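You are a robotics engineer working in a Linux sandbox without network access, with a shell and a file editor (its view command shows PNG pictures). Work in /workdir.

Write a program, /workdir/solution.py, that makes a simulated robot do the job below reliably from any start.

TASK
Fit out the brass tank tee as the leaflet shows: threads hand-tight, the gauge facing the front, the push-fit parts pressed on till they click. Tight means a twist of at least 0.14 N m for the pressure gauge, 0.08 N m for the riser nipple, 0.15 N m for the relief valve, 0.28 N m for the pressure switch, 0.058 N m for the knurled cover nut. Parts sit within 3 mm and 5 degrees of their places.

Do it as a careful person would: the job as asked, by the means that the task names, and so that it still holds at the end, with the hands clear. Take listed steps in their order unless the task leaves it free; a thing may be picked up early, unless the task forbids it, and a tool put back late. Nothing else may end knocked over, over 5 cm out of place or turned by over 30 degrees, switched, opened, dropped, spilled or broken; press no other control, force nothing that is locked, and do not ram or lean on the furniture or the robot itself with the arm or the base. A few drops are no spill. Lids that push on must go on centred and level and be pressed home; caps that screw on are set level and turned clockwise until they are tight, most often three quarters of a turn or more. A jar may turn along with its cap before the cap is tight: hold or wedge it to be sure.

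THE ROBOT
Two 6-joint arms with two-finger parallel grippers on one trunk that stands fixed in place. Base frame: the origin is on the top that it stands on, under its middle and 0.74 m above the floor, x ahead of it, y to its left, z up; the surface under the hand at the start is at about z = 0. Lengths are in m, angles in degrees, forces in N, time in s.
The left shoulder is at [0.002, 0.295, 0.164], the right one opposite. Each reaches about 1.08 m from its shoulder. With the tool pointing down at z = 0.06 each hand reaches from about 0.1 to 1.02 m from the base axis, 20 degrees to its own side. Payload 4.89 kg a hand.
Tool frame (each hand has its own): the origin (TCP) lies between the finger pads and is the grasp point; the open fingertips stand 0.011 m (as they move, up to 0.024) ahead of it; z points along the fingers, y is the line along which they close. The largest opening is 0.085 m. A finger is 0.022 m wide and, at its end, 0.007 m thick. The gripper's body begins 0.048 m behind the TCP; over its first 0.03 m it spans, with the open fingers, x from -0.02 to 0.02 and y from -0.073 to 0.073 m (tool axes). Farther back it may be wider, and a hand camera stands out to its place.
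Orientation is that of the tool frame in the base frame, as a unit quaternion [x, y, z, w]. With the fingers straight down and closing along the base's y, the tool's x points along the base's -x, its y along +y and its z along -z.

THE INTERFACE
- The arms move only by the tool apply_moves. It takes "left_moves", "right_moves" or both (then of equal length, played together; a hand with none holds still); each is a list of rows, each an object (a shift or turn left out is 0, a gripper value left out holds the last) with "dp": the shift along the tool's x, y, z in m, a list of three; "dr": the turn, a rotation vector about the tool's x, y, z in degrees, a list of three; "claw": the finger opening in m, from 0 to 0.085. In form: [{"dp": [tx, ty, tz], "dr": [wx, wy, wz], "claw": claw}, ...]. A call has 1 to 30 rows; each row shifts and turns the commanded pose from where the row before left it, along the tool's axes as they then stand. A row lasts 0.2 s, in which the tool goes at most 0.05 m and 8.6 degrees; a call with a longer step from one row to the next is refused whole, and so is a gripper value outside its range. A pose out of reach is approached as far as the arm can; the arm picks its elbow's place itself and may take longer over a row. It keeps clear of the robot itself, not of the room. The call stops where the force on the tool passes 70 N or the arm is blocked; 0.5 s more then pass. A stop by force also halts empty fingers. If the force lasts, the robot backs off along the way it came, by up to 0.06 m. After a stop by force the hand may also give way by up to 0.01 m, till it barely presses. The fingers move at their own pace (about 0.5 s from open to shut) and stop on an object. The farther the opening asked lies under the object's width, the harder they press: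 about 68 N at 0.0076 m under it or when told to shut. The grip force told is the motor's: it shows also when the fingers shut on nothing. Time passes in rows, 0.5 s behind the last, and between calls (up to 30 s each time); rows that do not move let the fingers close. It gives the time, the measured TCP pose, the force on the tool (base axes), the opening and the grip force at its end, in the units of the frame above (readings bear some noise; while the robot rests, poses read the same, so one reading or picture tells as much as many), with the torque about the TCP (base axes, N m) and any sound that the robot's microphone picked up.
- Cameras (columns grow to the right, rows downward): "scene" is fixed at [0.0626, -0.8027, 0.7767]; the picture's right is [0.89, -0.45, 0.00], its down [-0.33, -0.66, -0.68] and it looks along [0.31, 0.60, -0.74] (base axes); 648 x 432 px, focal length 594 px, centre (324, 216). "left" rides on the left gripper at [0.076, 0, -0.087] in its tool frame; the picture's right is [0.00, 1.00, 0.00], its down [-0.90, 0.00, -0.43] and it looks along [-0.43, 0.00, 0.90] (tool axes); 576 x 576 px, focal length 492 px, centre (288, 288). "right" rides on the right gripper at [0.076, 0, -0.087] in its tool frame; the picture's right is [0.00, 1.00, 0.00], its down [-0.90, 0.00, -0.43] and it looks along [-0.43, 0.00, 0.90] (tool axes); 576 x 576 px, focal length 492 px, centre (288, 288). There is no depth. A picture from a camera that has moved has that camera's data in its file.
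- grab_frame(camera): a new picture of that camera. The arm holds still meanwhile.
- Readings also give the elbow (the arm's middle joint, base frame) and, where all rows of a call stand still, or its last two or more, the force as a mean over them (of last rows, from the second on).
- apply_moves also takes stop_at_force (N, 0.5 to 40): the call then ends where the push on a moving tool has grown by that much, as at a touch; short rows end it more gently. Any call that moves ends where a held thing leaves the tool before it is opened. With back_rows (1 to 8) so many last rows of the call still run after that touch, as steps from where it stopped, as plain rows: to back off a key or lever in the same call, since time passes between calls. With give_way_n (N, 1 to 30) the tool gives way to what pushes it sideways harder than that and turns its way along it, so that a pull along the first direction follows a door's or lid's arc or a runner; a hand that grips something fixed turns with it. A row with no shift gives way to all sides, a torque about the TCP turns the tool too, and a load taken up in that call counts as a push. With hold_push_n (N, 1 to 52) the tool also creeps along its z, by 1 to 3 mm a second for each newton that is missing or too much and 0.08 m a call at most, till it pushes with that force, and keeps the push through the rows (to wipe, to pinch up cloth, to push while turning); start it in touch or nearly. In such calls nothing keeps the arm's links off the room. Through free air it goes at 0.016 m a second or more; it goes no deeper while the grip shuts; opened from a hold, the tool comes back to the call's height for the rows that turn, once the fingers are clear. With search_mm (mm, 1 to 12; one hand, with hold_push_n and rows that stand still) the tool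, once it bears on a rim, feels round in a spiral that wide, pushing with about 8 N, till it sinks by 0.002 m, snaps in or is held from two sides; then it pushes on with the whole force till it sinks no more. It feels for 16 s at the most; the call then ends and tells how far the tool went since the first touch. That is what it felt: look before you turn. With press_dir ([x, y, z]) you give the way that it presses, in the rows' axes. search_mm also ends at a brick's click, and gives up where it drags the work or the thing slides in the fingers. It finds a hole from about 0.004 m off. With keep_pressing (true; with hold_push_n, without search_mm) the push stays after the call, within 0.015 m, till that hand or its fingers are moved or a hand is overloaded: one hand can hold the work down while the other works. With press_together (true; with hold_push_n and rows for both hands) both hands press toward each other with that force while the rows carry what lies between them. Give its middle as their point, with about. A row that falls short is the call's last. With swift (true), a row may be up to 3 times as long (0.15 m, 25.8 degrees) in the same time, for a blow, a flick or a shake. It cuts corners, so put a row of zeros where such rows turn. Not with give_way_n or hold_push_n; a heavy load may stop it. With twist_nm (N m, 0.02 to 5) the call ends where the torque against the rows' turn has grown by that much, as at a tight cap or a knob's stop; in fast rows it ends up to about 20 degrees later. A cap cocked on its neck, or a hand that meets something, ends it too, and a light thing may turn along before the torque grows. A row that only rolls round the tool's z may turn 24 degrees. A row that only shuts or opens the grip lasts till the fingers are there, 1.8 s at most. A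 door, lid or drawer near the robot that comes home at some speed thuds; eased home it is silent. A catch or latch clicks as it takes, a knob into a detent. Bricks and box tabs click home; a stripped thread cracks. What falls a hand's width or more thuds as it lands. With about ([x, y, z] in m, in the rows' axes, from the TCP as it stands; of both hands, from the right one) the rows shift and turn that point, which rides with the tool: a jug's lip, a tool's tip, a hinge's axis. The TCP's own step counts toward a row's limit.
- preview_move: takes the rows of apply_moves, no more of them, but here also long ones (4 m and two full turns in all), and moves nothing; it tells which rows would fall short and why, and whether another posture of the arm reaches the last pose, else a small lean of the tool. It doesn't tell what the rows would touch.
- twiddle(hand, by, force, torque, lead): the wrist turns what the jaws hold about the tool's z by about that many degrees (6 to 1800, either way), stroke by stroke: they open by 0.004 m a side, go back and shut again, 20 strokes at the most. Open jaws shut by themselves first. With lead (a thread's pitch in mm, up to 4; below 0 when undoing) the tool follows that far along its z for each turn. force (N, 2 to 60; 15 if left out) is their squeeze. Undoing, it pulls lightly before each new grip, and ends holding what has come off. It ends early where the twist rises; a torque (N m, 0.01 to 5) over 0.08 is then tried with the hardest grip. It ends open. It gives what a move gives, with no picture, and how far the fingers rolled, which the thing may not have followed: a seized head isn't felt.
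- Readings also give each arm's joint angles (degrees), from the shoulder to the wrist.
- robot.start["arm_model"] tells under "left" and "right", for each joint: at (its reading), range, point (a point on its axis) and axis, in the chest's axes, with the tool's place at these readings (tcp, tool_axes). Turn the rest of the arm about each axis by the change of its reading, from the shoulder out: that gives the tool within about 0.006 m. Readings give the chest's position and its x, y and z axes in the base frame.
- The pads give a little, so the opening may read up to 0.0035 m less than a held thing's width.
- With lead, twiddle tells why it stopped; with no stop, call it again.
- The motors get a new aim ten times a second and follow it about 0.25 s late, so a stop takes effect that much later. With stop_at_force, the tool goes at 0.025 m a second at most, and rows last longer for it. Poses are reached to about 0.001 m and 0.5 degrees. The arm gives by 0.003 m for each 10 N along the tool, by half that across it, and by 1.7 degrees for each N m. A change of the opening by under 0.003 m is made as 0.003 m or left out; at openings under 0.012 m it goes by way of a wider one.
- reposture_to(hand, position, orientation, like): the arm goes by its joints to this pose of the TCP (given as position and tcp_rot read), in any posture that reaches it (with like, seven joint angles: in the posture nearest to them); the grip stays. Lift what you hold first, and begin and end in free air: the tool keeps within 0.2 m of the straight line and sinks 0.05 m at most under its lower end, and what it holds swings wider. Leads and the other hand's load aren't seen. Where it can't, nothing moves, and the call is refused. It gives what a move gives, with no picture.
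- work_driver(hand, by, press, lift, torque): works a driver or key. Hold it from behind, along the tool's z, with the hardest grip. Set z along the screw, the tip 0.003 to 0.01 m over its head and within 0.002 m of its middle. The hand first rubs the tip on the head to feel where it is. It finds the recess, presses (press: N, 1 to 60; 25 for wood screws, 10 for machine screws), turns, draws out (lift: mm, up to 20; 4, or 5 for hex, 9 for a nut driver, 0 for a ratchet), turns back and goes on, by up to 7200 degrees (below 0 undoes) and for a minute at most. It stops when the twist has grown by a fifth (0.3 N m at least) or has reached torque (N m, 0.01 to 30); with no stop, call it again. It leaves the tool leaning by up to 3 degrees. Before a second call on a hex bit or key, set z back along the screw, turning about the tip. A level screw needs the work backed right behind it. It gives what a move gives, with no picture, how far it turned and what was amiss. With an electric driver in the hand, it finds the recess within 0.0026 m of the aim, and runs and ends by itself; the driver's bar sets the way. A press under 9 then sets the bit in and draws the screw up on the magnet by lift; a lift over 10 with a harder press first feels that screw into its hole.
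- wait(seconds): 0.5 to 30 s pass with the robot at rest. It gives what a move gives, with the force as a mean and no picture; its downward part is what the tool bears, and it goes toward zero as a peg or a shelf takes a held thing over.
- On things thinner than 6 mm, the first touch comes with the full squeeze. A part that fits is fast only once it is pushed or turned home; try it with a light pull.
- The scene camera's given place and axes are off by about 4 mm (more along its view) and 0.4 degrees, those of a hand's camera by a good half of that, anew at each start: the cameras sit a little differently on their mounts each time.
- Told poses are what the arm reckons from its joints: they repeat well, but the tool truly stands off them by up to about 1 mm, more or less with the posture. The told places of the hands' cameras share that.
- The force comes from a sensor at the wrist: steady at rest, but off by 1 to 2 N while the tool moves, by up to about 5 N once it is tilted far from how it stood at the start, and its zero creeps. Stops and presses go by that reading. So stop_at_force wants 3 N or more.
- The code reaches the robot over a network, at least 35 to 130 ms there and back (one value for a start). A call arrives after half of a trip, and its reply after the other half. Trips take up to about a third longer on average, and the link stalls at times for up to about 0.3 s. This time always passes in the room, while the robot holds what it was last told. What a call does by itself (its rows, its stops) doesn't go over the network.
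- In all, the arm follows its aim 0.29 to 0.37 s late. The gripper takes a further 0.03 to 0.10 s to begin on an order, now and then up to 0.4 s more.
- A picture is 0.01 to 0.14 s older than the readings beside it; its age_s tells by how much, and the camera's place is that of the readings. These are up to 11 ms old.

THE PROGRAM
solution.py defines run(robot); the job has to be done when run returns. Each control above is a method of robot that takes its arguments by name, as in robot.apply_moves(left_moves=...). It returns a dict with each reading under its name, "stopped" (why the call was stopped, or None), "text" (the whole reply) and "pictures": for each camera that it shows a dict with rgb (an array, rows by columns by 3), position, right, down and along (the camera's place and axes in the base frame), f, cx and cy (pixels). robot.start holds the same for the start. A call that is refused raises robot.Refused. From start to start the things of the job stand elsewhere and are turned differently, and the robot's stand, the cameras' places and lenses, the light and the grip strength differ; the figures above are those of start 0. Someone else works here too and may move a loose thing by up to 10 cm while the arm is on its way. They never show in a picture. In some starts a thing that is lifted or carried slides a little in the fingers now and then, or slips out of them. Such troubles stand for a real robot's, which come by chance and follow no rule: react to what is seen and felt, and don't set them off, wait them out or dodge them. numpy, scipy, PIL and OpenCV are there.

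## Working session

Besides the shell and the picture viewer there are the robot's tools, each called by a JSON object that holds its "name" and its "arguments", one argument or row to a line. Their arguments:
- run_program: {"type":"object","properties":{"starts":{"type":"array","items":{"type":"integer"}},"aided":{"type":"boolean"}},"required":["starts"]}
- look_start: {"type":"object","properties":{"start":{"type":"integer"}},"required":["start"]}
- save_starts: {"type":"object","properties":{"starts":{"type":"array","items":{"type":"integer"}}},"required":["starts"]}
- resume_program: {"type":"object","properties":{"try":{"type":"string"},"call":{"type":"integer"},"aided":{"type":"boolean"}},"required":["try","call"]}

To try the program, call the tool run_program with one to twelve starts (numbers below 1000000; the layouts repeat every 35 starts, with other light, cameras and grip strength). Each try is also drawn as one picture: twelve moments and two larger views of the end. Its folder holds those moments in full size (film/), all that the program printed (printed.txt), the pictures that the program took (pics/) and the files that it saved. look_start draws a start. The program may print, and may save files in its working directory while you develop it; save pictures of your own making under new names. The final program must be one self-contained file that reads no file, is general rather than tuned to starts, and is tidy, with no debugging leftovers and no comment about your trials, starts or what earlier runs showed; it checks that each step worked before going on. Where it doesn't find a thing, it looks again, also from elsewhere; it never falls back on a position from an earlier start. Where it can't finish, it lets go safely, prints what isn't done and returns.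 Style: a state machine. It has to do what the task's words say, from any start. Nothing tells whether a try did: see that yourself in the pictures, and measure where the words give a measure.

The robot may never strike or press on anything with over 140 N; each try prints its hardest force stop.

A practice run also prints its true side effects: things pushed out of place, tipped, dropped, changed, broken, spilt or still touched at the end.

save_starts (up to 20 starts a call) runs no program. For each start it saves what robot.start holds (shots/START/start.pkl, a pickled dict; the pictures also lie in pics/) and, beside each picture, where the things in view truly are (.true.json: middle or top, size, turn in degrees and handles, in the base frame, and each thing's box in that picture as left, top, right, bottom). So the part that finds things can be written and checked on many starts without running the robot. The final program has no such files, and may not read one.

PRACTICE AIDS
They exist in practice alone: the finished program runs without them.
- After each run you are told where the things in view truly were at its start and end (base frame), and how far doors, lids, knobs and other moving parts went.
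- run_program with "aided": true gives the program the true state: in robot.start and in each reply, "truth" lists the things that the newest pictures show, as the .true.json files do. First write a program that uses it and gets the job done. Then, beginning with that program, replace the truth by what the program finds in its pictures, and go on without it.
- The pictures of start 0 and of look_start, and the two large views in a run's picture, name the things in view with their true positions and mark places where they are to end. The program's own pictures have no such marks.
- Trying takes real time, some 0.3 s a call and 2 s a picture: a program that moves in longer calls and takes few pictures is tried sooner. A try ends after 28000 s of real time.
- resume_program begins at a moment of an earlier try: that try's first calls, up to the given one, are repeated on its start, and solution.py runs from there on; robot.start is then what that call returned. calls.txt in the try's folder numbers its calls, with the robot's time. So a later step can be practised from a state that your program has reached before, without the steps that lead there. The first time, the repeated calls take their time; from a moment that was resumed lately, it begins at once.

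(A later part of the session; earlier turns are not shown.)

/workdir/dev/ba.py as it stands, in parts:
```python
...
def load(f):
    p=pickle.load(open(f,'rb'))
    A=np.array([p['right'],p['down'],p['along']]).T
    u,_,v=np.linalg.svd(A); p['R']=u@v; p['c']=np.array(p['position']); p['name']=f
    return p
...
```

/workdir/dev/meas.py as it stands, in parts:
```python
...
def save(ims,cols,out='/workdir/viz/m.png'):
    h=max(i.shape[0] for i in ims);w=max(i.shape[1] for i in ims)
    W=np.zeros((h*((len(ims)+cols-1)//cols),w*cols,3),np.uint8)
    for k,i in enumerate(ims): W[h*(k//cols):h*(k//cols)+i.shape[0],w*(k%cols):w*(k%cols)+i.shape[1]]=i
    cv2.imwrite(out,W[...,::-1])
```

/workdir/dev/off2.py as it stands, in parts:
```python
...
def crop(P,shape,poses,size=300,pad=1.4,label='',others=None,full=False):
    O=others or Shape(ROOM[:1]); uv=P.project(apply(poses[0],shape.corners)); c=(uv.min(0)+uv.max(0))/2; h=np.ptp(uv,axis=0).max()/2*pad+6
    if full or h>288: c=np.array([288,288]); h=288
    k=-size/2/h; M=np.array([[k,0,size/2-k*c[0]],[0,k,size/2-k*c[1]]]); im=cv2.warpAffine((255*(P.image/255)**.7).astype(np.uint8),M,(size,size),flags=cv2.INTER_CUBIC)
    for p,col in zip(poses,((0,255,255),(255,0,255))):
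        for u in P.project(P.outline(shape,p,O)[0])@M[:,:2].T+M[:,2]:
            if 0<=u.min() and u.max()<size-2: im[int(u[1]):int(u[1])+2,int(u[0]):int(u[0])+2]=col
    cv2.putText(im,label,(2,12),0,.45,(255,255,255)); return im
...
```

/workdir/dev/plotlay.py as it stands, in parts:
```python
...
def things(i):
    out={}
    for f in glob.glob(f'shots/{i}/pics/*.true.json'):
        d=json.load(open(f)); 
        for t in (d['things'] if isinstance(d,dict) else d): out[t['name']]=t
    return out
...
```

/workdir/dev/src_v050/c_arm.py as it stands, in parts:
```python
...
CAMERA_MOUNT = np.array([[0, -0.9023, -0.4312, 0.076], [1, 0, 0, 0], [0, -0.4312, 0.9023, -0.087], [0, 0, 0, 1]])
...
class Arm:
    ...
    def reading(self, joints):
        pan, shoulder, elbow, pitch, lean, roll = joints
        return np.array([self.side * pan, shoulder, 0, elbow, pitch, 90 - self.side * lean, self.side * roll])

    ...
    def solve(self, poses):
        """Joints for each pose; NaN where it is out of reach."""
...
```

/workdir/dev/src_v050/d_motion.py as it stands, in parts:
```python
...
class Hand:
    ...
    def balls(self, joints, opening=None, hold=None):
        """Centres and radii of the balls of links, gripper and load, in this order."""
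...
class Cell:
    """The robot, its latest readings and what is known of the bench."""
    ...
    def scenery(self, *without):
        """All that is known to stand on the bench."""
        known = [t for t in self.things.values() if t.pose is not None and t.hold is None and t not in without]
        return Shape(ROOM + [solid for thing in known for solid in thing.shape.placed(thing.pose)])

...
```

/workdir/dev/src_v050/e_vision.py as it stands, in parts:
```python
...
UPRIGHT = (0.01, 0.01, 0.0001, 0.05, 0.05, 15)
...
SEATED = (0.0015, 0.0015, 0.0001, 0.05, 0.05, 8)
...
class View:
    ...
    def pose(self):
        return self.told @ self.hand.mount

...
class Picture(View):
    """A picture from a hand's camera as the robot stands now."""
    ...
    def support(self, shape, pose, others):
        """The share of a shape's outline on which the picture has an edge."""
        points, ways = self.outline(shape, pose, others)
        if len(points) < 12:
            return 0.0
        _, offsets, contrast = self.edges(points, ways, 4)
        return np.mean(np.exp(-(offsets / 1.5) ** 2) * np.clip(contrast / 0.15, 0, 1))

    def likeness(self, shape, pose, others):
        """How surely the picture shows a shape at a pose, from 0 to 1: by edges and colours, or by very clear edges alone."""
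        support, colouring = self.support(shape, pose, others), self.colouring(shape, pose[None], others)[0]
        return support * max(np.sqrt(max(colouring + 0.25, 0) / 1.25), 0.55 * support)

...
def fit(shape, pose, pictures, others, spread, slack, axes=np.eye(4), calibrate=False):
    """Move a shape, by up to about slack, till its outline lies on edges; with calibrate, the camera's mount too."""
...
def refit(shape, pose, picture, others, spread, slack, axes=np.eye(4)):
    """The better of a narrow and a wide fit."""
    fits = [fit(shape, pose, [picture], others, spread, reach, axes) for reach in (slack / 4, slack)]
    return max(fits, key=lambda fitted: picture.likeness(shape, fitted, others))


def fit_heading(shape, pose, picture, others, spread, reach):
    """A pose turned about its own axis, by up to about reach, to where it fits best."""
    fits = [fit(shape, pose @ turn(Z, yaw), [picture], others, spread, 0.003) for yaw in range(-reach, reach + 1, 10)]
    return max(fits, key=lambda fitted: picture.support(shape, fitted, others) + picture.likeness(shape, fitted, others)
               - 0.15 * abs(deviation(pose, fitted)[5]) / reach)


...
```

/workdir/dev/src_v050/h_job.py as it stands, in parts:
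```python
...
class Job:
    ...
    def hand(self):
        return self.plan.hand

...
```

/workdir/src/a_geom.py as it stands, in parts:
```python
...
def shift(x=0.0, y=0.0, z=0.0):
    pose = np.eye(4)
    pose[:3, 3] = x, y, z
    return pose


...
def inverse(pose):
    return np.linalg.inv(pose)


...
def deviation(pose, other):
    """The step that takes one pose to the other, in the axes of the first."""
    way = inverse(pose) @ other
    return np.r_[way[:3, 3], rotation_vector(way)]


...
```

{"name": "run_program", "arguments": {
  "starts": [1001,1006,1011,1016,1021,1026,1031,1034]
}}

```text
start 1001: the program ran to its end; ended at 1306 s after 524 calls; force stops 0; side effects: none; picture: runs/050_start1001/film.png
truly, at the start (base frame, m): switch cover middle [0.143, -0.212, 0.026], turned 72.0 degrees; pressure gauge middle [0.267, 0.24, 0.067], turned -90.0 degrees; relief valve middle [0.423, 0.24, 0.067], turned -90.0 degrees; riser nipple middle [0.346, 0.24, 0.057], turned -90.0 degrees; pressure switch middle [0.296, -0.34, 0.064], turned -90.0 degrees; knurled cover nut middle [0.458, -0.242, 0.008], turned -111.0 degrees; push-fit ball valve middle [0.572, 0.314, 0.019], turned -37.0 degrees; blue pipe stub middle [0.411, -0.34, 0.061], turned -90.0 degrees; push-fit end cap middle [0.572, 0.201, 0.016], turned -176.0 degrees; leaflet middle [0.616, -0.097, 0.133], turned -96.0 degrees
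truly, at the end (base frame, m): switch cover middle [0.316, -0.01, 0.218], turned 90.0 degrees; pressure gauge middle [0.317, 0.075, 0.11], turned -90.0 degrees; relief valve middle [0.313, -0.095, 0.109], turned -90.0 degrees; pressure switch middle [0.316, -0.01, 0.208], turned 91.0 degrees; knurled cover nut middle [0.316, -0.01, 0.252], turned -63.0 degrees; push-fit ball valve middle [0.308, -0.175, 0.124], turned -90.0 degrees; blue pipe stub middle [0.316, -0.175, 0.195], turned -39.0 degrees; push-fit end cap middle [0.316, -0.175, 0.241], turned 140.0 degrees
knurled cover nut: the nut is no longer where it was
All parts are fitted.

start 1006: the program ran to its end; ended at 1425 s after 572 calls; force stops 0; side effects: none; picture: runs/050_start1006/film.png
truly, at the start (base frame, m): pressure gauge middle [0.217, 0.19, 0.067], turned -90.0 degrees; relief valve middle [0.373, 0.19, 0.067], turned -90.0 degrees; riser nipple middle [0.296, 0.19, 0.057], turned -90.0 degrees; pressure switch middle [0.246, -0.39, 0.064], turned -90.0 degrees; knurled cover nut middle [0.36, -0.498, 0.008], turned 113.0 degrees; push-fit ball valve middle [0.493, 0.329, 0.019], turned -25.0 degrees; blue pipe stub middle [0.361, -0.39, 0.061], turned -90.0 degrees; push-fit end cap middle [0.454, 0.275, 0.016], turned 1.0 degrees; leaflet middle [0.514, -0.13, 0.133], turned -80.0 degrees
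truly, at the end (base frame, m): switch cover middle [0.266, -0.061, 0.218], turned -90.0 degrees; pressure gauge middle [0.267, 0.025, 0.11], turned -90.0 degrees; relief valve middle [0.263, -0.145, 0.109], turned -90.0 degrees; riser nipple middle [0.266, -0.06, 0.122], turned -134.0 degrees; pressure switch middle [0.266, -0.06, 0.208], turned -90.0 degrees; knurled cover nut middle [0.266, -0.06, 0.252], turned -155.0 degrees; push-fit ball valve middle [0.258, -0.225, 0.124], turned -90.0 degrees; blue pipe stub middle [0.266, -0.225, 0.195], turned -45.0 degrees; push-fit end cap middle [0.266, -0.225, 0.241], turned -104.0 degrees
All parts are fitted.

start 1011: the program ran to its end; ended at 1339 s after 541 calls; force stops 0; side effects: none; picture: runs/050_start1011/film.png
truly, at the start (base frame, m): switch cover middle [0.358, -0.576, 0.026], turned 119.0 degrees; pressure gauge middle [0.216, 0.19, 0.067], turned -90.0 degrees; relief valve middle [0.373, 0.19, 0.067], turned -90.0 degrees; riser nipple middle [0.296, 0.19, 0.057], turned -90.0 degrees; pressure switch middle [0.246, -0.39, 0.064], turned -90.0 degrees; knurled cover nut middle [0.374, -0.307, 0.008], turned 22.0 degrees; push-fit ball valve middle [0.372, 0.278, 0.019], turned -22.0 degrees; blue pipe stub middle [0.361, -0.39, 0.061], turned -90.0 degrees; push-fit end cap middle [0.155, -0.079, 0.016], turned 71.0 degrees; leaflet middle [0.549, -0.071, 0.133], turned -82.0 degrees
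truly, at the end (base frame, m): switch cover middle [0.266, -0.059, 0.218], turned -90.0 degrees; pressure gauge middle [0.266, 0.025, 0.11], turned -90.0 degrees; relief valve middle [0.263, -0.145, 0.109], turned -90.0 degrees; riser nipple middle [0.266, -0.06, 0.122], turned -135.0 degrees; pressure switch middle [0.266, -0.06, 0.208], turned -90.0 degrees; knurled cover nut middle [0.266, -0.06, 0.252], turned 86.0 degrees; push-fit ball valve middle [0.258, -0.225, 0.124], turned -90.0 degrees; blue pipe stub middle [0.266, -0.225, 0.195], turned -42.0 degrees; push-fit end cap middle [0.266, -0.225, 0.241], turned 35.0 degrees
switch cover: the cover slipped out of the fingers
All parts are fitted.

start 1016: the program ran to its end; ended at 1747 s after 711 calls; force stops 0; side effects: none; picture: runs/050_start1016/film.png
truly, at the start (base frame, m): switch cover middle [0.368, -0.483, 0.026], turned -74.0 degrees; pressure gauge middle [0.266, 0.24, 0.067], turned -90.0 degrees; riser nipple middle [0.346, 0.24, 0.057], turned -90.0 degrees; pressure switch middle [0.296, -0.34, 0.064], turned -90.0 degrees; push-fit ball valve middle [0.547, 0.218, 0.019], turned -117.0 degrees; blue pipe stub middle [0.411, -0.34, 0.061], turned -90.0 degrees; push-fit end cap middle [0.422, 0.009, 0.016], turned 33.0 degrees; leaflet middle [0.578, -0.143, 0.133], turned -92.0 degrees
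truly, at the end (base frame, m): switch cover middle [0.316, -0.01, 0.218], turned 90.0 degrees; pressure gauge middle [0.316, 0.075, 0.11], turned -90.0 degrees; relief valve middle [0.313, -0.095, 0.109], turned -91.0 degrees; riser nipple middle [0.316, -0.01, 0.122], turned -135.0 degrees; pressure switch middle [0.316, -0.01, 0.208], turned 90.0 degrees; push-fit ball valve middle [0.308, -0.175, 0.124], turned -90.0 degrees; blue pipe stub middle [0.316, -0.175, 0.195], turned -45.0 degrees; push-fit end cap middle [0.316, -0.175, 0.242], turned 100.0 degrees
knurled cover nut: the nut slipped out of the fingers
All parts are fitted.

start 1021: the program ran to its end; ended at 1328 s after 541 calls; force stops 0; side effects: none; picture: runs/050_start1021/film.png
truly, at the start (base frame, m): switch cover middle [0.207, -0.638, 0.026], turned -171.0 degrees; pressure gauge middle [0.266, 0.09, 0.067], turned -90.0 degrees; relief valve middle [0.423, 0.09, 0.067], turned -90.0 degrees; riser nipple middle [0.346, 0.09, 0.057], turned -90.0 degrees; pressure switch middle [0.296, -0.49, 0.064], turned -90.0 degrees; push-fit ball valve middle [0.166, 0.06, 0.019], turned -55.0 degrees; blue pipe stub middle [0.411, -0.49, 0.061], turned -90.0 degrees; push-fit end cap middle [0.343, 0.226, 0.016], turned 112.0 degrees; leaflet middle [0.563, -0.196, 0.133], turned -110.0 degrees
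truly, at the end (base frame, m): switch cover middle [0.317, -0.16, 0.218], turned 90.0 degrees; pressure gauge middle [0.317, -0.075, 0.11], turned -90.0 degrees; relief valve middle [0.313, -0.245, 0.109], turned -90.0 degrees; riser nipple middle [0.316, -0.16, 0.122], turned -128.0 degrees; pressure switch middle [0.316, -0.16, 0.208], turned 90.0 degrees; knurled cover nut middle [0.316, -0.16, 0.252], turned -79.0 degrees; push-fit ball valve middle [0.308, -0.325, 0.124], turned -90.0 degrees; blue pipe stub middle [0.316, -0.325, 0.195], turned -42.0 degrees; push-fit end cap middle [0.316, -0.325, 0.241], turned 73.0 degrees; leaflet middle [0.563, -0.196, 0.133], turned -110.0 degrees
switch cover: the cover is no longer where it was
All parts are fitted.

start 1026: the program ran to its end; ended at 1172 s after 514 calls; force stops 0; side effects: none; picture: runs/050_start1026/film.png
truly, at the start (base frame, m): switch cover middle [0.532, -0.475, 0.026], turned 4.0 degrees; pressure gauge middle [0.266, 0.24, 0.067], turned -90.0 degrees; relief valve middle [0.423, 0.24, 0.067], turned -90.0 degrees; riser nipple middle [0.346, 0.24, 0.057], turned -90.0 degrees; pressure switch middle [0.296, -0.34, 0.064], turned -90.0 degrees; push-fit ball valve middle [0.479, 0.458, 0.019], turned 60.0 degrees; blue pipe stub middle [0.411, -0.34, 0.061], turned -90.0 degrees; push-fit end cap middle [0.202, 0.045, 0.016], turned 14.0 degrees; leaflet middle [0.642, -0.016, 0.133], turned -97.0 degrees
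truly, at the end (base frame, m): switch cover middle [0.316, -0.01, 0.218], turned 91.0 degrees; relief valve middle [0.313, -0.095, 0.109], turned -90.0 degrees; riser nipple middle [0.316, -0.01, 0.122], turned -134.0 degrees; pressure switch middle [0.316, -0.01, 0.208], turned 91.0 degrees; knurled cover nut middle [0.316, -0.01, 0.252], turned -31.0 degrees; push-fit ball valve middle [0.308, -0.175, 0.124], turned -90.0 degrees; blue pipe stub middle [0.316, -0.175, 0.195], turned -46.0 degrees; push-fit end cap middle [0.316, -0.175, 0.241], turned 28.0 degrees
All parts are fitted.

start 1031: the program ran to its end; ended at 1489 s after 606 calls; force stops 0; side effects: none; picture: runs/050_start1031/film.png
truly, at the start (base frame, m): switch cover middle [0.418, -0.625, 0.026], turned 49.0 degrees; pressure gauge middle [0.266, 0.14, 0.067], turned -90.0 degrees; relief valve middle [0.423, 0.14, 0.067], turned -90.0 degrees; riser nipple middle [0.346, 0.14, 0.057], turned -90.0 degrees; pressure switch middle [0.296, -0.44, 0.064], turned -90.0 degrees; knurled cover nut middle [0.404, -0.29, 0.008], turned -137.0 degrees; push-fit ball valve middle [0.453, 0.041, 0.019], turned 49.0 degrees; blue pipe stub middle [0.411, -0.44, 0.061], turned -90.0 degrees; push-fit end cap middle [0.218, 0.229, 0.016], turned -20.0 degrees; leaflet middle [0.595, -0.264, 0.133], turned -88.0 degrees
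truly, at the end (base frame, m): switch cover middle [0.316, -0.11, 0.218], turned -89.0 degrees; pressure gauge middle [0.317, -0.025, 0.11], turned -90.0 degrees; relief valve middle [0.313, -0.195, 0.109], turned -90.0 degrees; riser nipple middle [0.316, -0.11, 0.122], turned -134.0 degrees; pressure switch middle [0.316, -0.11, 0.208], turned 91.0 degrees; knurled cover nut middle [0.316, -0.11, 0.252], turned -116.0 degrees; push-fit ball valve middle [0.308, -0.275, 0.124], turned -90.0 degrees; blue pipe stub middle [0.316, -0.275, 0.195], turned -45.0 degrees; push-fit end cap middle [0.316, -0.275, 0.241], turned -66.0 degrees; leaflet middle [0.595, -0.264, 0.133], turned -88.0 degrees
pressure gauge: it does not sit in its place
ball valve: the valve slipped out of the fingers
All parts are fitted.

start 1034: the program ran to its end; ended at 1281 s after 512 calls; force stops 0; side effects: none; picture: runs/050_start1034/film.png
truly, at the start (base frame, m): switch cover middle [0.296, -0.58, 0.026], turned -139.0 degrees; pressure gauge middle [0.266, 0.14, 0.067], turned -90.0 degrees; relief valve middle [0.423, 0.14, 0.067], turned -90.0 degrees; riser nipple middle [0.346, 0.14, 0.057], turned -90.0 degrees; pressure switch middle [0.296, -0.44, 0.064], turned -90.0 degrees; knurled cover nut middle [0.421, -0.242, 0.008], turned -71.0 degrees; push-fit ball valve middle [0.169, 0.025, 0.019], turned -165.0 degrees; blue pipe stub middle [0.411, -0.44, 0.061], turned -90.0 degrees; push-fit end cap middle [0.158, 0.188, 0.016], turned 144.0 degrees; leaflet middle [0.626, -0.09, 0.133], turned -97.0 degrees
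truly, at the end (base frame, m): switch cover middle [0.316, -0.11, 0.218], turned 91.0 degrees; pressure gauge middle [0.317, -0.025, 0.11], turned -90.0 degrees; relief valve middle [0.313, -0.195, 0.109], turned -90.0 degrees; riser nipple middle [0.316, -0.11, 0.122], turned -135.0 degrees; pressure switch middle [0.316, -0.11, 0.208], turned 91.0 degrees; knurled cover nut middle [0.316, -0.11, 0.252], turned -92.0 degrees; push-fit ball valve middle [0.308, -0.275, 0.124], turned -90.0 degrees; blue pipe stub middle [0.316, -0.275, 0.195], turned -49.0 degrees; push-fit end cap middle [0.316, -0.275, 0.241], turned 94.0 degrees
All parts are fitted.
```

```bash
cd /workdir; cp solution.py dev/solution_050.py; ls runs/050_start1016 runs/050_start1016/film | head -40
```

```text
runs/050_start1016:
calls.txt
film
film.png
pics
printed.txt
solution.py

runs/050_start1016/film:
00_0s.png
01_57s.png
02_95s.png
03_170s.png
04_285s.png
05_405s.png
06_620s.png
07_808s.png
08_1003s.png
09_1237s.png
10_1450s.png
11_1747s.png
```

View /workdir/runs/050_start1016/film.png

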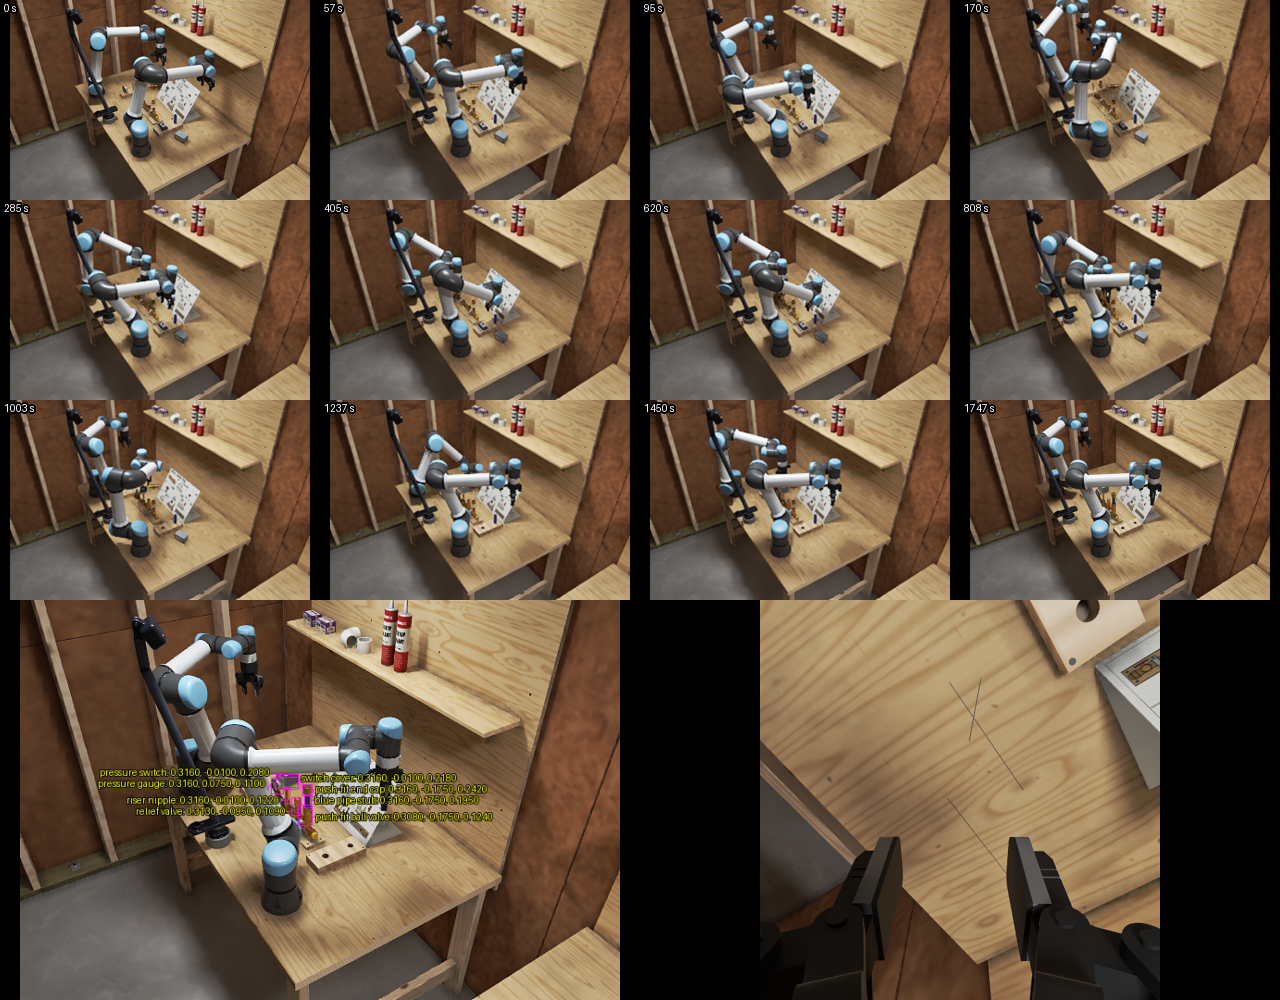

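```bash
cd /workdir; ls runs/050_start1016/pics | tail -6; ls runs/050_start1016/pics | wc -l; head -c 600 runs/050_start1031/calls.txt; grep -n grab runs/050_start1031/calls.txt | sed -n 10,26p | cut -c1-100; ls runs/050_start1031/pics | grep png | sed -n 14,40p | tr '\n' ' '
```

```text
753_left.json
753_left.png
761_left.json
761_left.png
772_left.json
772_left.png
216
1 1.0 s apply_moves
2 4.9 s apply_moves
3 5.9 s apply_moves
4 9.3 s apply_moves
5 15.1 s apply_moves
6 15.2 s grab_frame
7 20.5 s apply_moves
8 20.6 s grab_frame
9 28.0 s apply_moves
10 28.1 s grab_frame
11 31.2 s apply_moves
12 31.3 s grab_frame
13 35.2 s apply_moves
14 35.3 s grab_frame
15 39.9 s apply_moves
16 40.0 s grab_frame
17 51.0 s apply_moves
18 52.1 s apply_moves
19 52.2 s grab_frame
20 60.0 s apply_moves
21 60.0 s grab_frame
22 63.7 s apply_moves
23 63.8 s grab_frame
24 70.4 s apply_moves
25 72.0 s apply_moves
26 72.1 s grab_frame
27 74.5 s apply_moves
28 74.6 s grab_frame
29 81.5 26:26 72.1 s grab_frame
28:28 74.6 s grab_frame
31:31 87.0 s grab_frame
33:33 90.7 s grab_frame
35:35 94.5 s grab_frame
38:38 102.8 s grab_frame
40:40 111.8 s grab_frame
42:42 122.1 s grab_frame
44:44 133.3 s grab_frame
48:48 141.9 s grab_frame
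51:51 147.0 s grab_frame
53:53 153.0 s grab_frame
59:59 163.4 s grab_frame
118:118 299.6 s grab_frame
123:123 311.4 s grab_frame
125:125 317.2 s grab_frame
139:139 336.5 s grab_frame
036_left.png 041_right.png 043_right.png 046_right.png 050_right.png 053_right.png 056_left.png 059_left.png 064_right.png 067_left.png 070_left.png 077_left.png 146_left.png 151_left.png 154_left.png 169_left.png 172_left.png 174_left.png 184_left.png 233_left.png 241_right.png 244_right.png 250_right.png 302_right.png 305_right.png 307_right.png 313_right.png 
```

```bash
cd /workdir; cat > dev/mont.py <<'E'
import sys,cv2,numpy as np
size,cols=int(sys.argv[1]),int(sys.argv[2]); ims=[]
for f in sys.argv[3:]:
    im=cv2.resize(cv2.imread(f),(size,size),interpolation=cv2.INTER_AREA); cv2.putText(im,f.split('start')[-1].replace('/pics/',' ')[:-4],(4,14),0,.45,(0,255,255),1); ims.append(im)
ims+=[ims[0]*0]*(-len(ims)%cols)
cv2.imwrite('/workdir/viz/m.png',np.vstack([np.hstack(ims[i:i+cols]) for i in range(0,len(ims),cols)]))
E
python3 dev/mont.py 400 3 runs/050_start1016/pics/761_left.png runs/050_start1016/pics/772_left.png $(ls runs/050_start1026/pics/*.png | tail -1) runs/050_start1031/pics/{146,151,154}_left.png; sed -n 115,142p runs/050_start1031/calls.txt | cut -c1-150
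```

```text
115 296.6 s apply_moves
116 297.8 s apply_moves
117 299.5 s apply_moves
118 299.6 s grab_frame
119 306.6 s apply_moves
120 308.7 s apply_moves
121 309.7 s apply_moves
122 311.3 s apply_moves
123 311.4 s grab_frame
124 317.1 s apply_moves
125 317.2 s grab_frame
126 320.2 s apply_moves
127 321.3 s apply_moves
128 322.8 s apply_moves
129 324.1 s apply_moves
130 325.2 s apply_moves
131 328.2 s apply_moves
132 329.3 s apply_moves
133 330.6 s apply_moves
134 331.7 s apply_moves
135 332.6 s apply_moves
136 333.6 s apply_moves
137 334.7 s apply_moves
138 336.4 s apply_moves
139 336.5 s grab_frame
140 342.7 s apply_moves
141 346.5 s apply_moves
142 346.6 s grab_frame
```

View /workdir/viz/m.png

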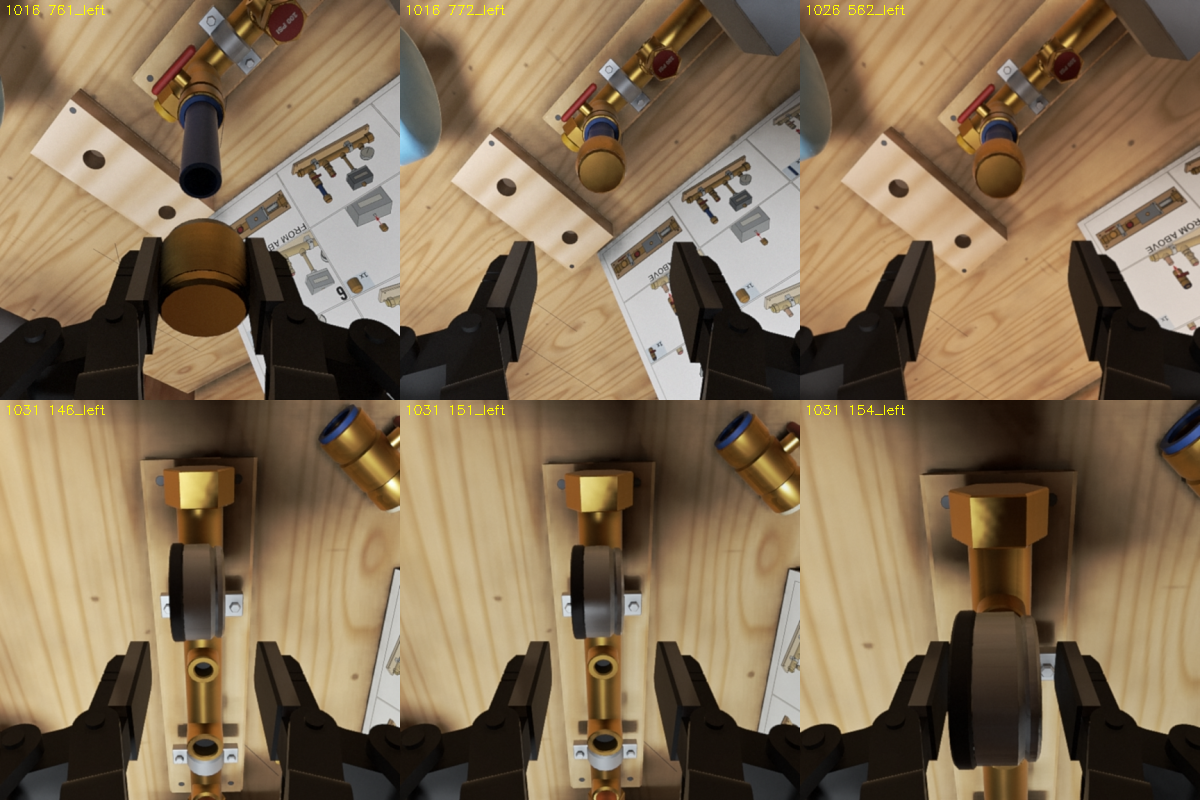

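```bash
cd /workdir/dev; cat off2.py | head -50; cat ../runs/050_start1031/pics/146_left.json | head -c 900; ls ../runs | tr '\n' ' ' | cut -c1-1500; df -h /workdir | tail -1
```

```text
"""Offline access to the pictures of a spied run."""
import os; os.environ['OMP_NUM_THREADS']='1'; os.environ['OPENBLAS_NUM_THREADS']='1'
import sys,pickle,glob,types,time
m=types.ModuleType('sol'); sys.modules['sol']=m
for f in sorted(glob.glob('/workdir/src/[a-h]_*.py')): exec(compile(open(f).read(),f,'exec'),m.__dict__)
globals().update({k:v for k,v in m.__dict__.items() if not k.startswith('__')})
cv2.setNumThreads(1); np.set_printoptions(precision=3,suppress=True,linewidth=180)
from meas import save
_D={}
def data(run):
    if run not in _D:
        if len(_D)>3: _D.clear()
        _D[run]=pickle.load(open(glob.glob(f'/workdir/runs/{run}/pics.pkl')[0],'rb'))
    return _D[run]
def pic(run,n,cell=None):
    d=data(run); p=d['pics'][n]; fresh=cell is None
    cell=cell or Cell(types.SimpleNamespace(start=d['start'])); cell.reply=p['reply']
    if fresh:
        for h,M in zip(cell.hands,p['mounts']): h.mount=M
        for k,(a,b) in p['things'].items(): cell.things[k].pose,cell.things[k].hold=a,b
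    hand=next(h for h in cell.hands if h.name==p['hand'])
    P=Picture(hand,{**p['pic'],'rgb':cv2.imdecode(p['pic']['rgb'],1)[...,::-1]}); P.meta=p; P.tool=hand.measured
    return cell,P
def pose_of(P,name):
    t=P.hand.cell.things[name]; return t.pose if t.hold is None else P.tool@t.hold
def crop(P,shape,poses,size=300,pad=1.4,label='',others=None,full=False):
    O=others or Shape(ROOM[:1]); uv=P.project(apply(poses[0],shape.corners)); c=(uv.min(0)+uv.max(0))/2; h=np.ptp(uv,axis=0).max()/2*pad+6
    if full or h>288: c=np.array([288,288]); h=288
    k=-size/2/h; M=np.array([[k,0,size/2-k*c[0]],[0,k,size/2-k*c[1]]]); im=cv2.warpAffine((255*(P.image/255)**.7).astype(np.uint8),M,(size,size),flags=cv2.INTER_CUBIC)
    for p,col in zip(poses,((0,255,255),(255,0,255))):
        for u in P.project(P.outline(shape,p,O)[0])@M[:,:2].T+M[:,2]:
            if 0<=u.min() and u.max()<size-2: im[int(u[1]):int(u[1])+2,int(u[0]):int(u[0])+2]=col
    cv2.putText(im,label,(2,12),0,.45,(255,255,255)); return im
if __name__=='__main__':
    size,cols=int(sys.argv[1]),int(sys.argv[2]); ims=[]
    for a in sys.argv[3:]:
        if 'start' in a: run=a; continue
        n,*k=a.split(':'); cell,P=pic(run,int(n)); name=k[0].replace('_',' ') if k and k[0] else P.meta['state'][1]; t=cell.things[name]; O=cell.scenery(t); p=pose_of(P,name)
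        if p is None: ims.append(crop(P,t.shape,[shift(z=-5)],size,label=a,full=True)); continue
        if 'r' in k[1:]: p=refit(t.shape,p,P,O,UPRIGHT if p[2,2]>.99 else TIPPED,.006)
        ims.append(crop(P,t.shape,[p],size,label=f"{a} {P.meta['state'] and P.meta['state'][0]} {P.likeness(t.shape,p,O):.2f}",others=O,full='f' in k[1:]))
    save(ims,cols)
{"position": [0.3183, 0.0515, 0.2972], "right": [0.9997, -0.0233, 0.0029], "down": [-0.0223, -0.9022, 0.4307], "along": [-0.0074, -0.4306, -0.9025], "f": 492.0, "cx": 288.0, "cy": 288.0, "age_s": 0.043}002_start1 004_start0 005_start0 006_start0 007_start0 008_start0 009_start0 010_start0 011_start0 011_start1 011_start35 012_start0 012_start2 012_start35 013_start0 014_start28 014_start5 015_start5 016_start109 016_start134 016_start171 016_start28 016_start37 016_start41 016_start47 016_start5 016_start55 016_start95 017_start1 018_start1 019_start1 020_start1 021_start1 021_start21 021_start8 022_start1 022_start8 023_start0 023_start1 023_start21 023_start48 024_start108 024_start144 024_start180 024_start216 024_start252 024_start36 024_start48 024_start72 025_start36 025_start48 025_start72 026_start3 027_start108 027_start180 027_start48 027_start72 028_start9 029_start9 030_start108 030_start180 030_start39 030_start48 031_start180 032_start39 033_start39 034_start108 035_start39 035_start40 035_start49 035_start68 036_start40 037_start40 038_start45 038_start50 039_start52 039_start57 039_start64 039_start74 040_start38 040_start62 040_start75 041_start214 041_start44 041_start63 041_start65 041_start73 041_start90 042_start44 043_start3 043_start65 044_start350 044_start351 044_start356 044_start357 044_start358 044_start44 045_start350 045_start357 046_start350 046_start357 046_start358 046_start359 046_start360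 046_start361 046_start362 046_start363 047_start365 047_start366 047_start368 047_start369 047_start371 047_start373 047_start374 047_start375 047_start376 047_start378 047_start381 047_start382 048_start384 048_start387 048_start390 048_start394 048_star
/dev/vda        252G  6.9G   75G   9% /
```

```bash
cd /workdir/dev; cat psim.py; cat ps.sh; cat ../lg.sh
```

```text
"""Planning-only stand-in: kinematics and truth, no contact, no pictures.  psim.py layouts... | r<seed>..."""
import sys; sys.argv,ARGS=sys.argv[:1],sys.argv[1:]
from off2 import *
import json, traceback
NAMES={'switch cover':'cover','knurled cover nut':'nut','push-fit ball valve':'valve','push-fit end cap':'cap','leaflet':'leaflet','blue pipe stub':'pipe'}
def layout(i):
    T={}
    for f in glob.glob(f'/workdir/shots/{i}/pics/*.true.json'):
        for t in json.load(open(f))['things']:
            if t['name'] in NAMES: T[NAMES[t['name']]]=t
    p=T['pipe']['centre']; tee=shift(round((p[0]-.411)/.05)*.05+.3165,round((p[1]+.29)/.05)*.05); W={'tee':tee}
    for r,(c,slots) in RACKS.items():
        W[r]=tee@shift(.03,.29 if 'left' in r else -.29)
        for k,s in slots.items(): W[k]=W[r]@s
    for k in('cover','nut','cap'):
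        if k in T: W[k]=shift(*T[k]['centre'][:2])@turn(Z,T[k]['yaw']+90)
    t=T.get('leaflet'); W['leaflet']=shift(t['centre'][0]-.007,t['centre'][1]+.004)@turn(Z,t['yaw']+90) if t else tee@shift(.23)
    if 'valve' in T:
        t=T['valve']; rest=min(SHAPES['valve'].rests,key=lambda r:np.linalg.norm(r[2,:3]-[-.25,.97,0])); r=turn(Z,t['yaw']+90-heading(rest))@rest
        W['valve']=shift(*(t['centre'][:2]-apply(r,SHAPES['valve'].middle)[:2]))@r
    return W
def scatter(W,k,rng,rest=None,near=None,gap=.02):
    others=Shape(ROOM[1:]+[s for n,p in W.items() if n!=k for s in SHAPES[n].placed(p)]); sh=SHAPES[k]
    while True:
        xy=rng.uniform([0,-.7],[.57,.51]) if near is None else near+rng.normal(size=2)*.08
        p=shift(*xy)@turn(Z,rng.uniform(0,360))@(sh.rests[0] if rest is None else rest)
        if others.distances(apply(p,sh.corners)).min()>gap and xy[0]>-.02: W[k]=p; return
class Fake:
    class Refused(Exception): pass
    def __init__(s,i,W):
        s.start=pickle.load(open(f'/workdir/shots/{i}/start.pkl','rb')); s.r={**s.start,'text':'','stopped':None}; s.W=W; s.worst=(1,); s.arms=(999,); s.jump=(0,); s.job=None
        s.A={h:Arm(s.start['arm_model'][h],np.array(s.start['chest position'])) for h in('left','right')}; s.P={}
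        for h in s.A:
            s.P[h]=shift(*s.r[h+'_position']); s.P[h][:3,:3]=Rotation.from_quat(s.r[h+'_tcp_rot']).as_matrix()
    def put(s,h):
        old=JOINT_RANGE.copy(); JOINT_RANGE[0]-=8; JOINT_RANGE[1]+=8; q=s.A[h].solve(s.P[h])[0]; JOINT_RANGE[:]=old
        assert not np.isnan(q).any(),'unreachable'
        s.jump=max(s.jump,(round(np.abs(q-s.A[h].joints(s.r[h+'_joint angles'])).max()),s.job and s.job.now)) if s.job and s.job.now!='look_around' else s.jump
        s.r[h+'_joint angles']=s.A[h].reading(q).tolist(); s.r[h+'_position']=s.P[h][:3,3].tolist(); s.r[h+'_tcp_rot']=Rotation.from_matrix(s.P[h][:3,:3]).as_quat().tolist(); return q
    def reposture_to(s,hand,position,like,orientation):
        s.P[hand]=shift(*position); s.P[hand][:3,:3]=Rotation.from_quat(orientation).as_matrix(); s.put(hand); return dict(s.r)
    def apply_moves(s,**k):
        for h in s.A:
            Q=[]; rows=k.get(h+'_moves') or []
            for r in rows:
                dp,dr=np.array(r.get('dp',[0,0,0.])),np.array(r.get('dr',[0,0,0.]))
                if np.linalg.norm(dp)>.05 or np.linalg.norm(dr)>(24 if np.abs(dr[:2]).max()<1e-3 else 8.6): raise s.Refused(f'long row {dp} {dr}')
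                s.P[h]=s.P[h]@shift(*dp)@turn(dr,1); s.r['t']+=.2
                if 'claw' in r: s.r[h+'_grip_width']=r['claw']
                elif r: Q.append(s.put(h))
            if Q and s.job:
                hand=next(x for x in s.job.cell.hands if x.name==h); me=s.job.steps and s.job.step.part
                O=Shape(ROOM+[x for n,p in s.W.items() if not(n==me and s.job.plan) for x in SHAPES[n].placed(p)]); c,r=hand.balls(Q); c,r=c[:,8:],r[8:]
                d=O.distances(c.reshape(-1,3)).min(0).reshape(len(Q),-1)-r
                c2,r2=hand.other.balls(hand.other.joints); s.arms=min(s.arms,(round((np.linalg.norm(c[:,:,None]-c2[0],axis=3)-r[:,None]-r2).min()*1000),s.job.now,me)) if s.job.now!='look_around' else s.arms
                w=np.unravel_index(d.argmin(),d.shape); s.worst=min(s.worst,(round(d.min(),4),s.job.now,me,h,int(w[1])+8,c[w].round(2).tolist()))
        s.r['t']+=.5; return dict(s.r)
class Pic(View):
    def __init__(s,hand,data=None): super().__init__(hand,hand.joints)
    def likeness(s,*a): return 1
    confirms=likeness
def f_locate(cell,thing,rests,yaws=None,shape=None,album=None,distances=None,likely=()):
    shape=shape or thing.shape; pose=cell.robot.W[thing.name]; pts=apply(pose,shape.skin(shape.size/7)[0])
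    close=m.look(cell,pts[pts[:,2]>.004],np.clip(1.15*shape.size,.22,.6),cell.scenery(thing)); thing.pose=pose
    if close is None: raise Setback(f'no look at {thing.name}')
    thing.sure=True; thing.seen=close; return True
m.Picture,m.locate,m.track,m.refit=Pic,f_locate,lambda *a:0,lambda sh,p,*a:p
m.fit_in_hand=lambda sh,hold,pic,o:pic.hand.measured@hold
m.fit_heading=m.fit_label=m.fit=lambda sh,p,*a:p; Pic.support=lambda *a:1
m.calibrate=lambda hand:hand.cell.things['tee'].pose
LOGS=[]; m.print=lambda t:LOGS.append(t)
class J(Job):
    def take(s,hold,width): s.hand.grip(width); s.thing.hold,s.hand.load=hold,s.thing
    def let_go(s,pose): super().let_go(pose); s.cell.robot.W[s.step.part]=pose
    def lower(s): s.hand.line(s.plan.goal@inverse(s.thing.hold)); s.hand.clicked=True
    def start_thread(s): s.lower(); s.turn_part(14,2,1); s.regrip(s.held[:2,3],1); s.turn_part(ROLL_END-s.hand.joints[5],8,1); s.regrip(s.held[:2,3],1); s.turn_part(s.lag%(s.step.repeat or 1)+.1,8,1); return s.release
    def shove(s): LOGS.append(f'[{s.step.part} {s.hand.name[0]} shove {(s.plan.goal-s.thing.pose)[:2,3].round(2)}]'); r=super().shove(); s.cell.robot.W[s.step.part]=s.plan.goal; return r
    def pick(s):
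        lean=round(np.degrees(np.arccos(-(s.thing.pose@s.plan.grip)[2,2].clip(-1,1))))
        if lean or not s.plan.final: LOGS.append(f"[{s.step.part} {s.hand.name[0]}{'' if s.plan.final else ' move'} {lean}]")
        return super().pick()
    def run(s):
        state=s.look_around; s.slow=(0,)
        while state:
            s.now=state.__name__; t=time.time()
            try: state=state()
            except Setback as e:
                LOGS.append(f'{s.step.part}/{s.now}: {e}'); s.tries[s.step.part]+=1
                if os.environ.get('HALT'): raise
                state=s.recover if s.tries[s.step.part]<m.PATIENCE+3 else s.finish
            if s.now!='look_around': s.slow=max(s.slow,(round(time.time()-t),s.now))
m.PATIENCE=5
def play(i,W):
    LOGS.clear(); r=Fake(i,W); t=time.time(); r.job=job=J(r); globals()['JOB']=job
    try: job.run()
    except AssertionError as e: LOGS.append(f'{job.now} {job.step.part} {e}')
    out=[l for k,l in enumerate(LOGS) if l not in LOGS[:k] and not l.startswith('All')]
    return f"t{r.r['t']:.0f} cpu{time.time()-t:.0f}"+(f' slow{job.slow}' if job.slow[0]>6 else '')+(f' gap{r.worst}' if r.worst[0]<-.0005 and r.worst[1]!='look_around' else '')+(f' arms{r.arms}' if r.arms[0]<27 else '')+(f' jump{r.jump}' if r.jump[0]>24 else '')+' '+' '.join(out)
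def world(a):
    rng=np.random.default_rng(int(a.lstrip('r'))); i=int(a.lstrip('r'))%35; W=layout(i)
    for k in('cover','nut','cap','valve'):
        if k not in W or a[0]=='r': scatter(W,k,rng,SHAPES[k].rests[1] if k=='valve' else None,gap=.04)
    return i,W
if __name__=='__main__':
    for a in ARGS: print(a,play(*world(a)),flush=True)
#!/bin/bash
# ps.sh layouts...   (two at a time)
cd /workdir/dev; printf "%s\n" "$@" | xargs -P2 -n1 python3 psim.py 2>&1 | sort -V | uniq | tail -${N:-36} | sed -E 's/Not done.*/FAIL/; s/np.float64//; s/ for the (left|right) arm//g; s/\[valve . move 30\]//' | cut -c1-${W:-260}
#!/bin/bash
# lg.sh RUN FROM_PATTERN LINES
sed -n "/$2/,\$p" /workdir/runs/$1/log.txt | grep -v "^    see" | head -${3:-40} | sed -E "s/the force on the tool changed by as much ?/STOPF/; s/the torque grew by the amount asked; the ?/STOPT/; s/\{'stop_at_force': ([0-9]+)\}/f\1/; s/\{'twist_nm': ([0-9.]+)\}/t\1/; s/, /,/g; s/ +/ /g; s/up\[ ?-?0\. -?0\. 1\. ?\]//; s/the (left|right) tool went since the first touch//; s/'//g" | cut -c1-${4:-200}
```

```bash
cd /workdir/dev; cat > raw.py <<'E'
"""Pictures of a clean run: raw(run, 'NNN_hand') -> (cell, Picture). The arm's joints are solved from the camera's pose."""
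from off2 import *
import json
def raw(run,name,tee):
    start=pickle.load(open('/workdir/shots/0/start.pkl','rb')); cell=Cell(types.SimpleNamespace(start=start)); h=name.split('_')[1]
    d=json.load(open(f'/workdir/runs/{run}/pics/{name}.json')); d['rgb']=cv2.imread(f'/workdir/runs/{run}/pics/{name}.png')[...,::-1]
    start['pictures'][h].update(f=d['f']); hand=next(x for x in cell.hands if x.name==h)
    cam=shift(*d['position']); cam[:3,:3]=Rotation.from_matrix(np.c_[d['right'],d['down'],d['along']]).as_matrix()
    cell.reply={**start,h+'_joint angles':hand.arm.reading(hand.arm.solve(cam@inverse(CAMERA_MOUNT))[0]),h+'_grip_width':.04}
    P=Picture(hand,d); P.balls,P.radii=hand.balls(hand.joints); t=cell.things['tee']; t.pose=tee
    for s in(.006,.002): fit(t.shape,tee,[P],cell.scenery(t),np.full(6,1e-6),s,calibrate=True)
    return cell,P
if __name__=='__main__':
    ims=[]
    for n in('146_left','151_left','169_left'):
        cell,P=raw('050_start1031',n,shift(.3165,-.15)); t=cell.things['gauge']; seat=shift(.3165,-.025,.072); O=cell.scenery(t); S=t.shape
        fs=[seat,fit(S,seat,[P],O,SEATED,.003),fit(S,seat,[P],O,UPRIGHT,.0015),fit(S,seat,[P],O,UPRIGHT,.006)]
        fs.append(fit_heading(S,refit(S,seat,P,O,UPRIGHT,.006),P,O,SEATED,180))
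        for f in fs: print(n,(deviation(seat,f)*[1e3,1e3,1e3,1,1,1]).round(1),f'L{P.likeness(S,f,O):.2f} s{P.support(S,f,O):.2f}'); ims.append(crop(P,S,[f],260,others=O))
    save(ims,5)
E
python3 raw.py
```

```text
146_left [0. 0. 0. 0. 0. 0.] L0.16 s0.54
146_left [ 0.4  0.3  0.  -0.  -0.  -0.3] L0.24 s0.66
146_left [ 0.5  0.4  0.   0.  -0.  -0.3] L0.24 s0.66
146_left [ 0.4  0.3  0.   0.  -0.  -0.3] L0.24 s0.66
146_left [ 0.5  0.3  0.   0.  -0.  -0.3] L0.24 s0.66
151_left [0. 0. 0. 0. 0. 0.] L0.19 s0.59
151_left [ 0.2  0.2 -0.  -0.   0.  -0.8] L0.25 s0.68
151_left [ 0.3  0.2 -0.   0.   0.  -0.8] L0.25 s0.68
151_left [ 0.2  0.2 -0.   0.   0.  -0.8] L0.25 s0.68
151_left [ 0.2  0.2 -0.   0.   0.  -0.8] L0.25 s0.68
169_left [0. 0. 0. 0. 0. 0.] L0.35 s0.54
169_left [-0.3 -0.2  0.   0.   0.   0.9] L0.44 s0.67
169_left [-0.3 -0.2  0.  -0.   0.   0.9] L0.44 s0.67
169_left [-0.3  0.2  0.  -0.   0.   0.8] L0.44 s0.67
169_left [-0.3 -0.2  0.  -0.   0.   0.9] L0.44 s0.67
```

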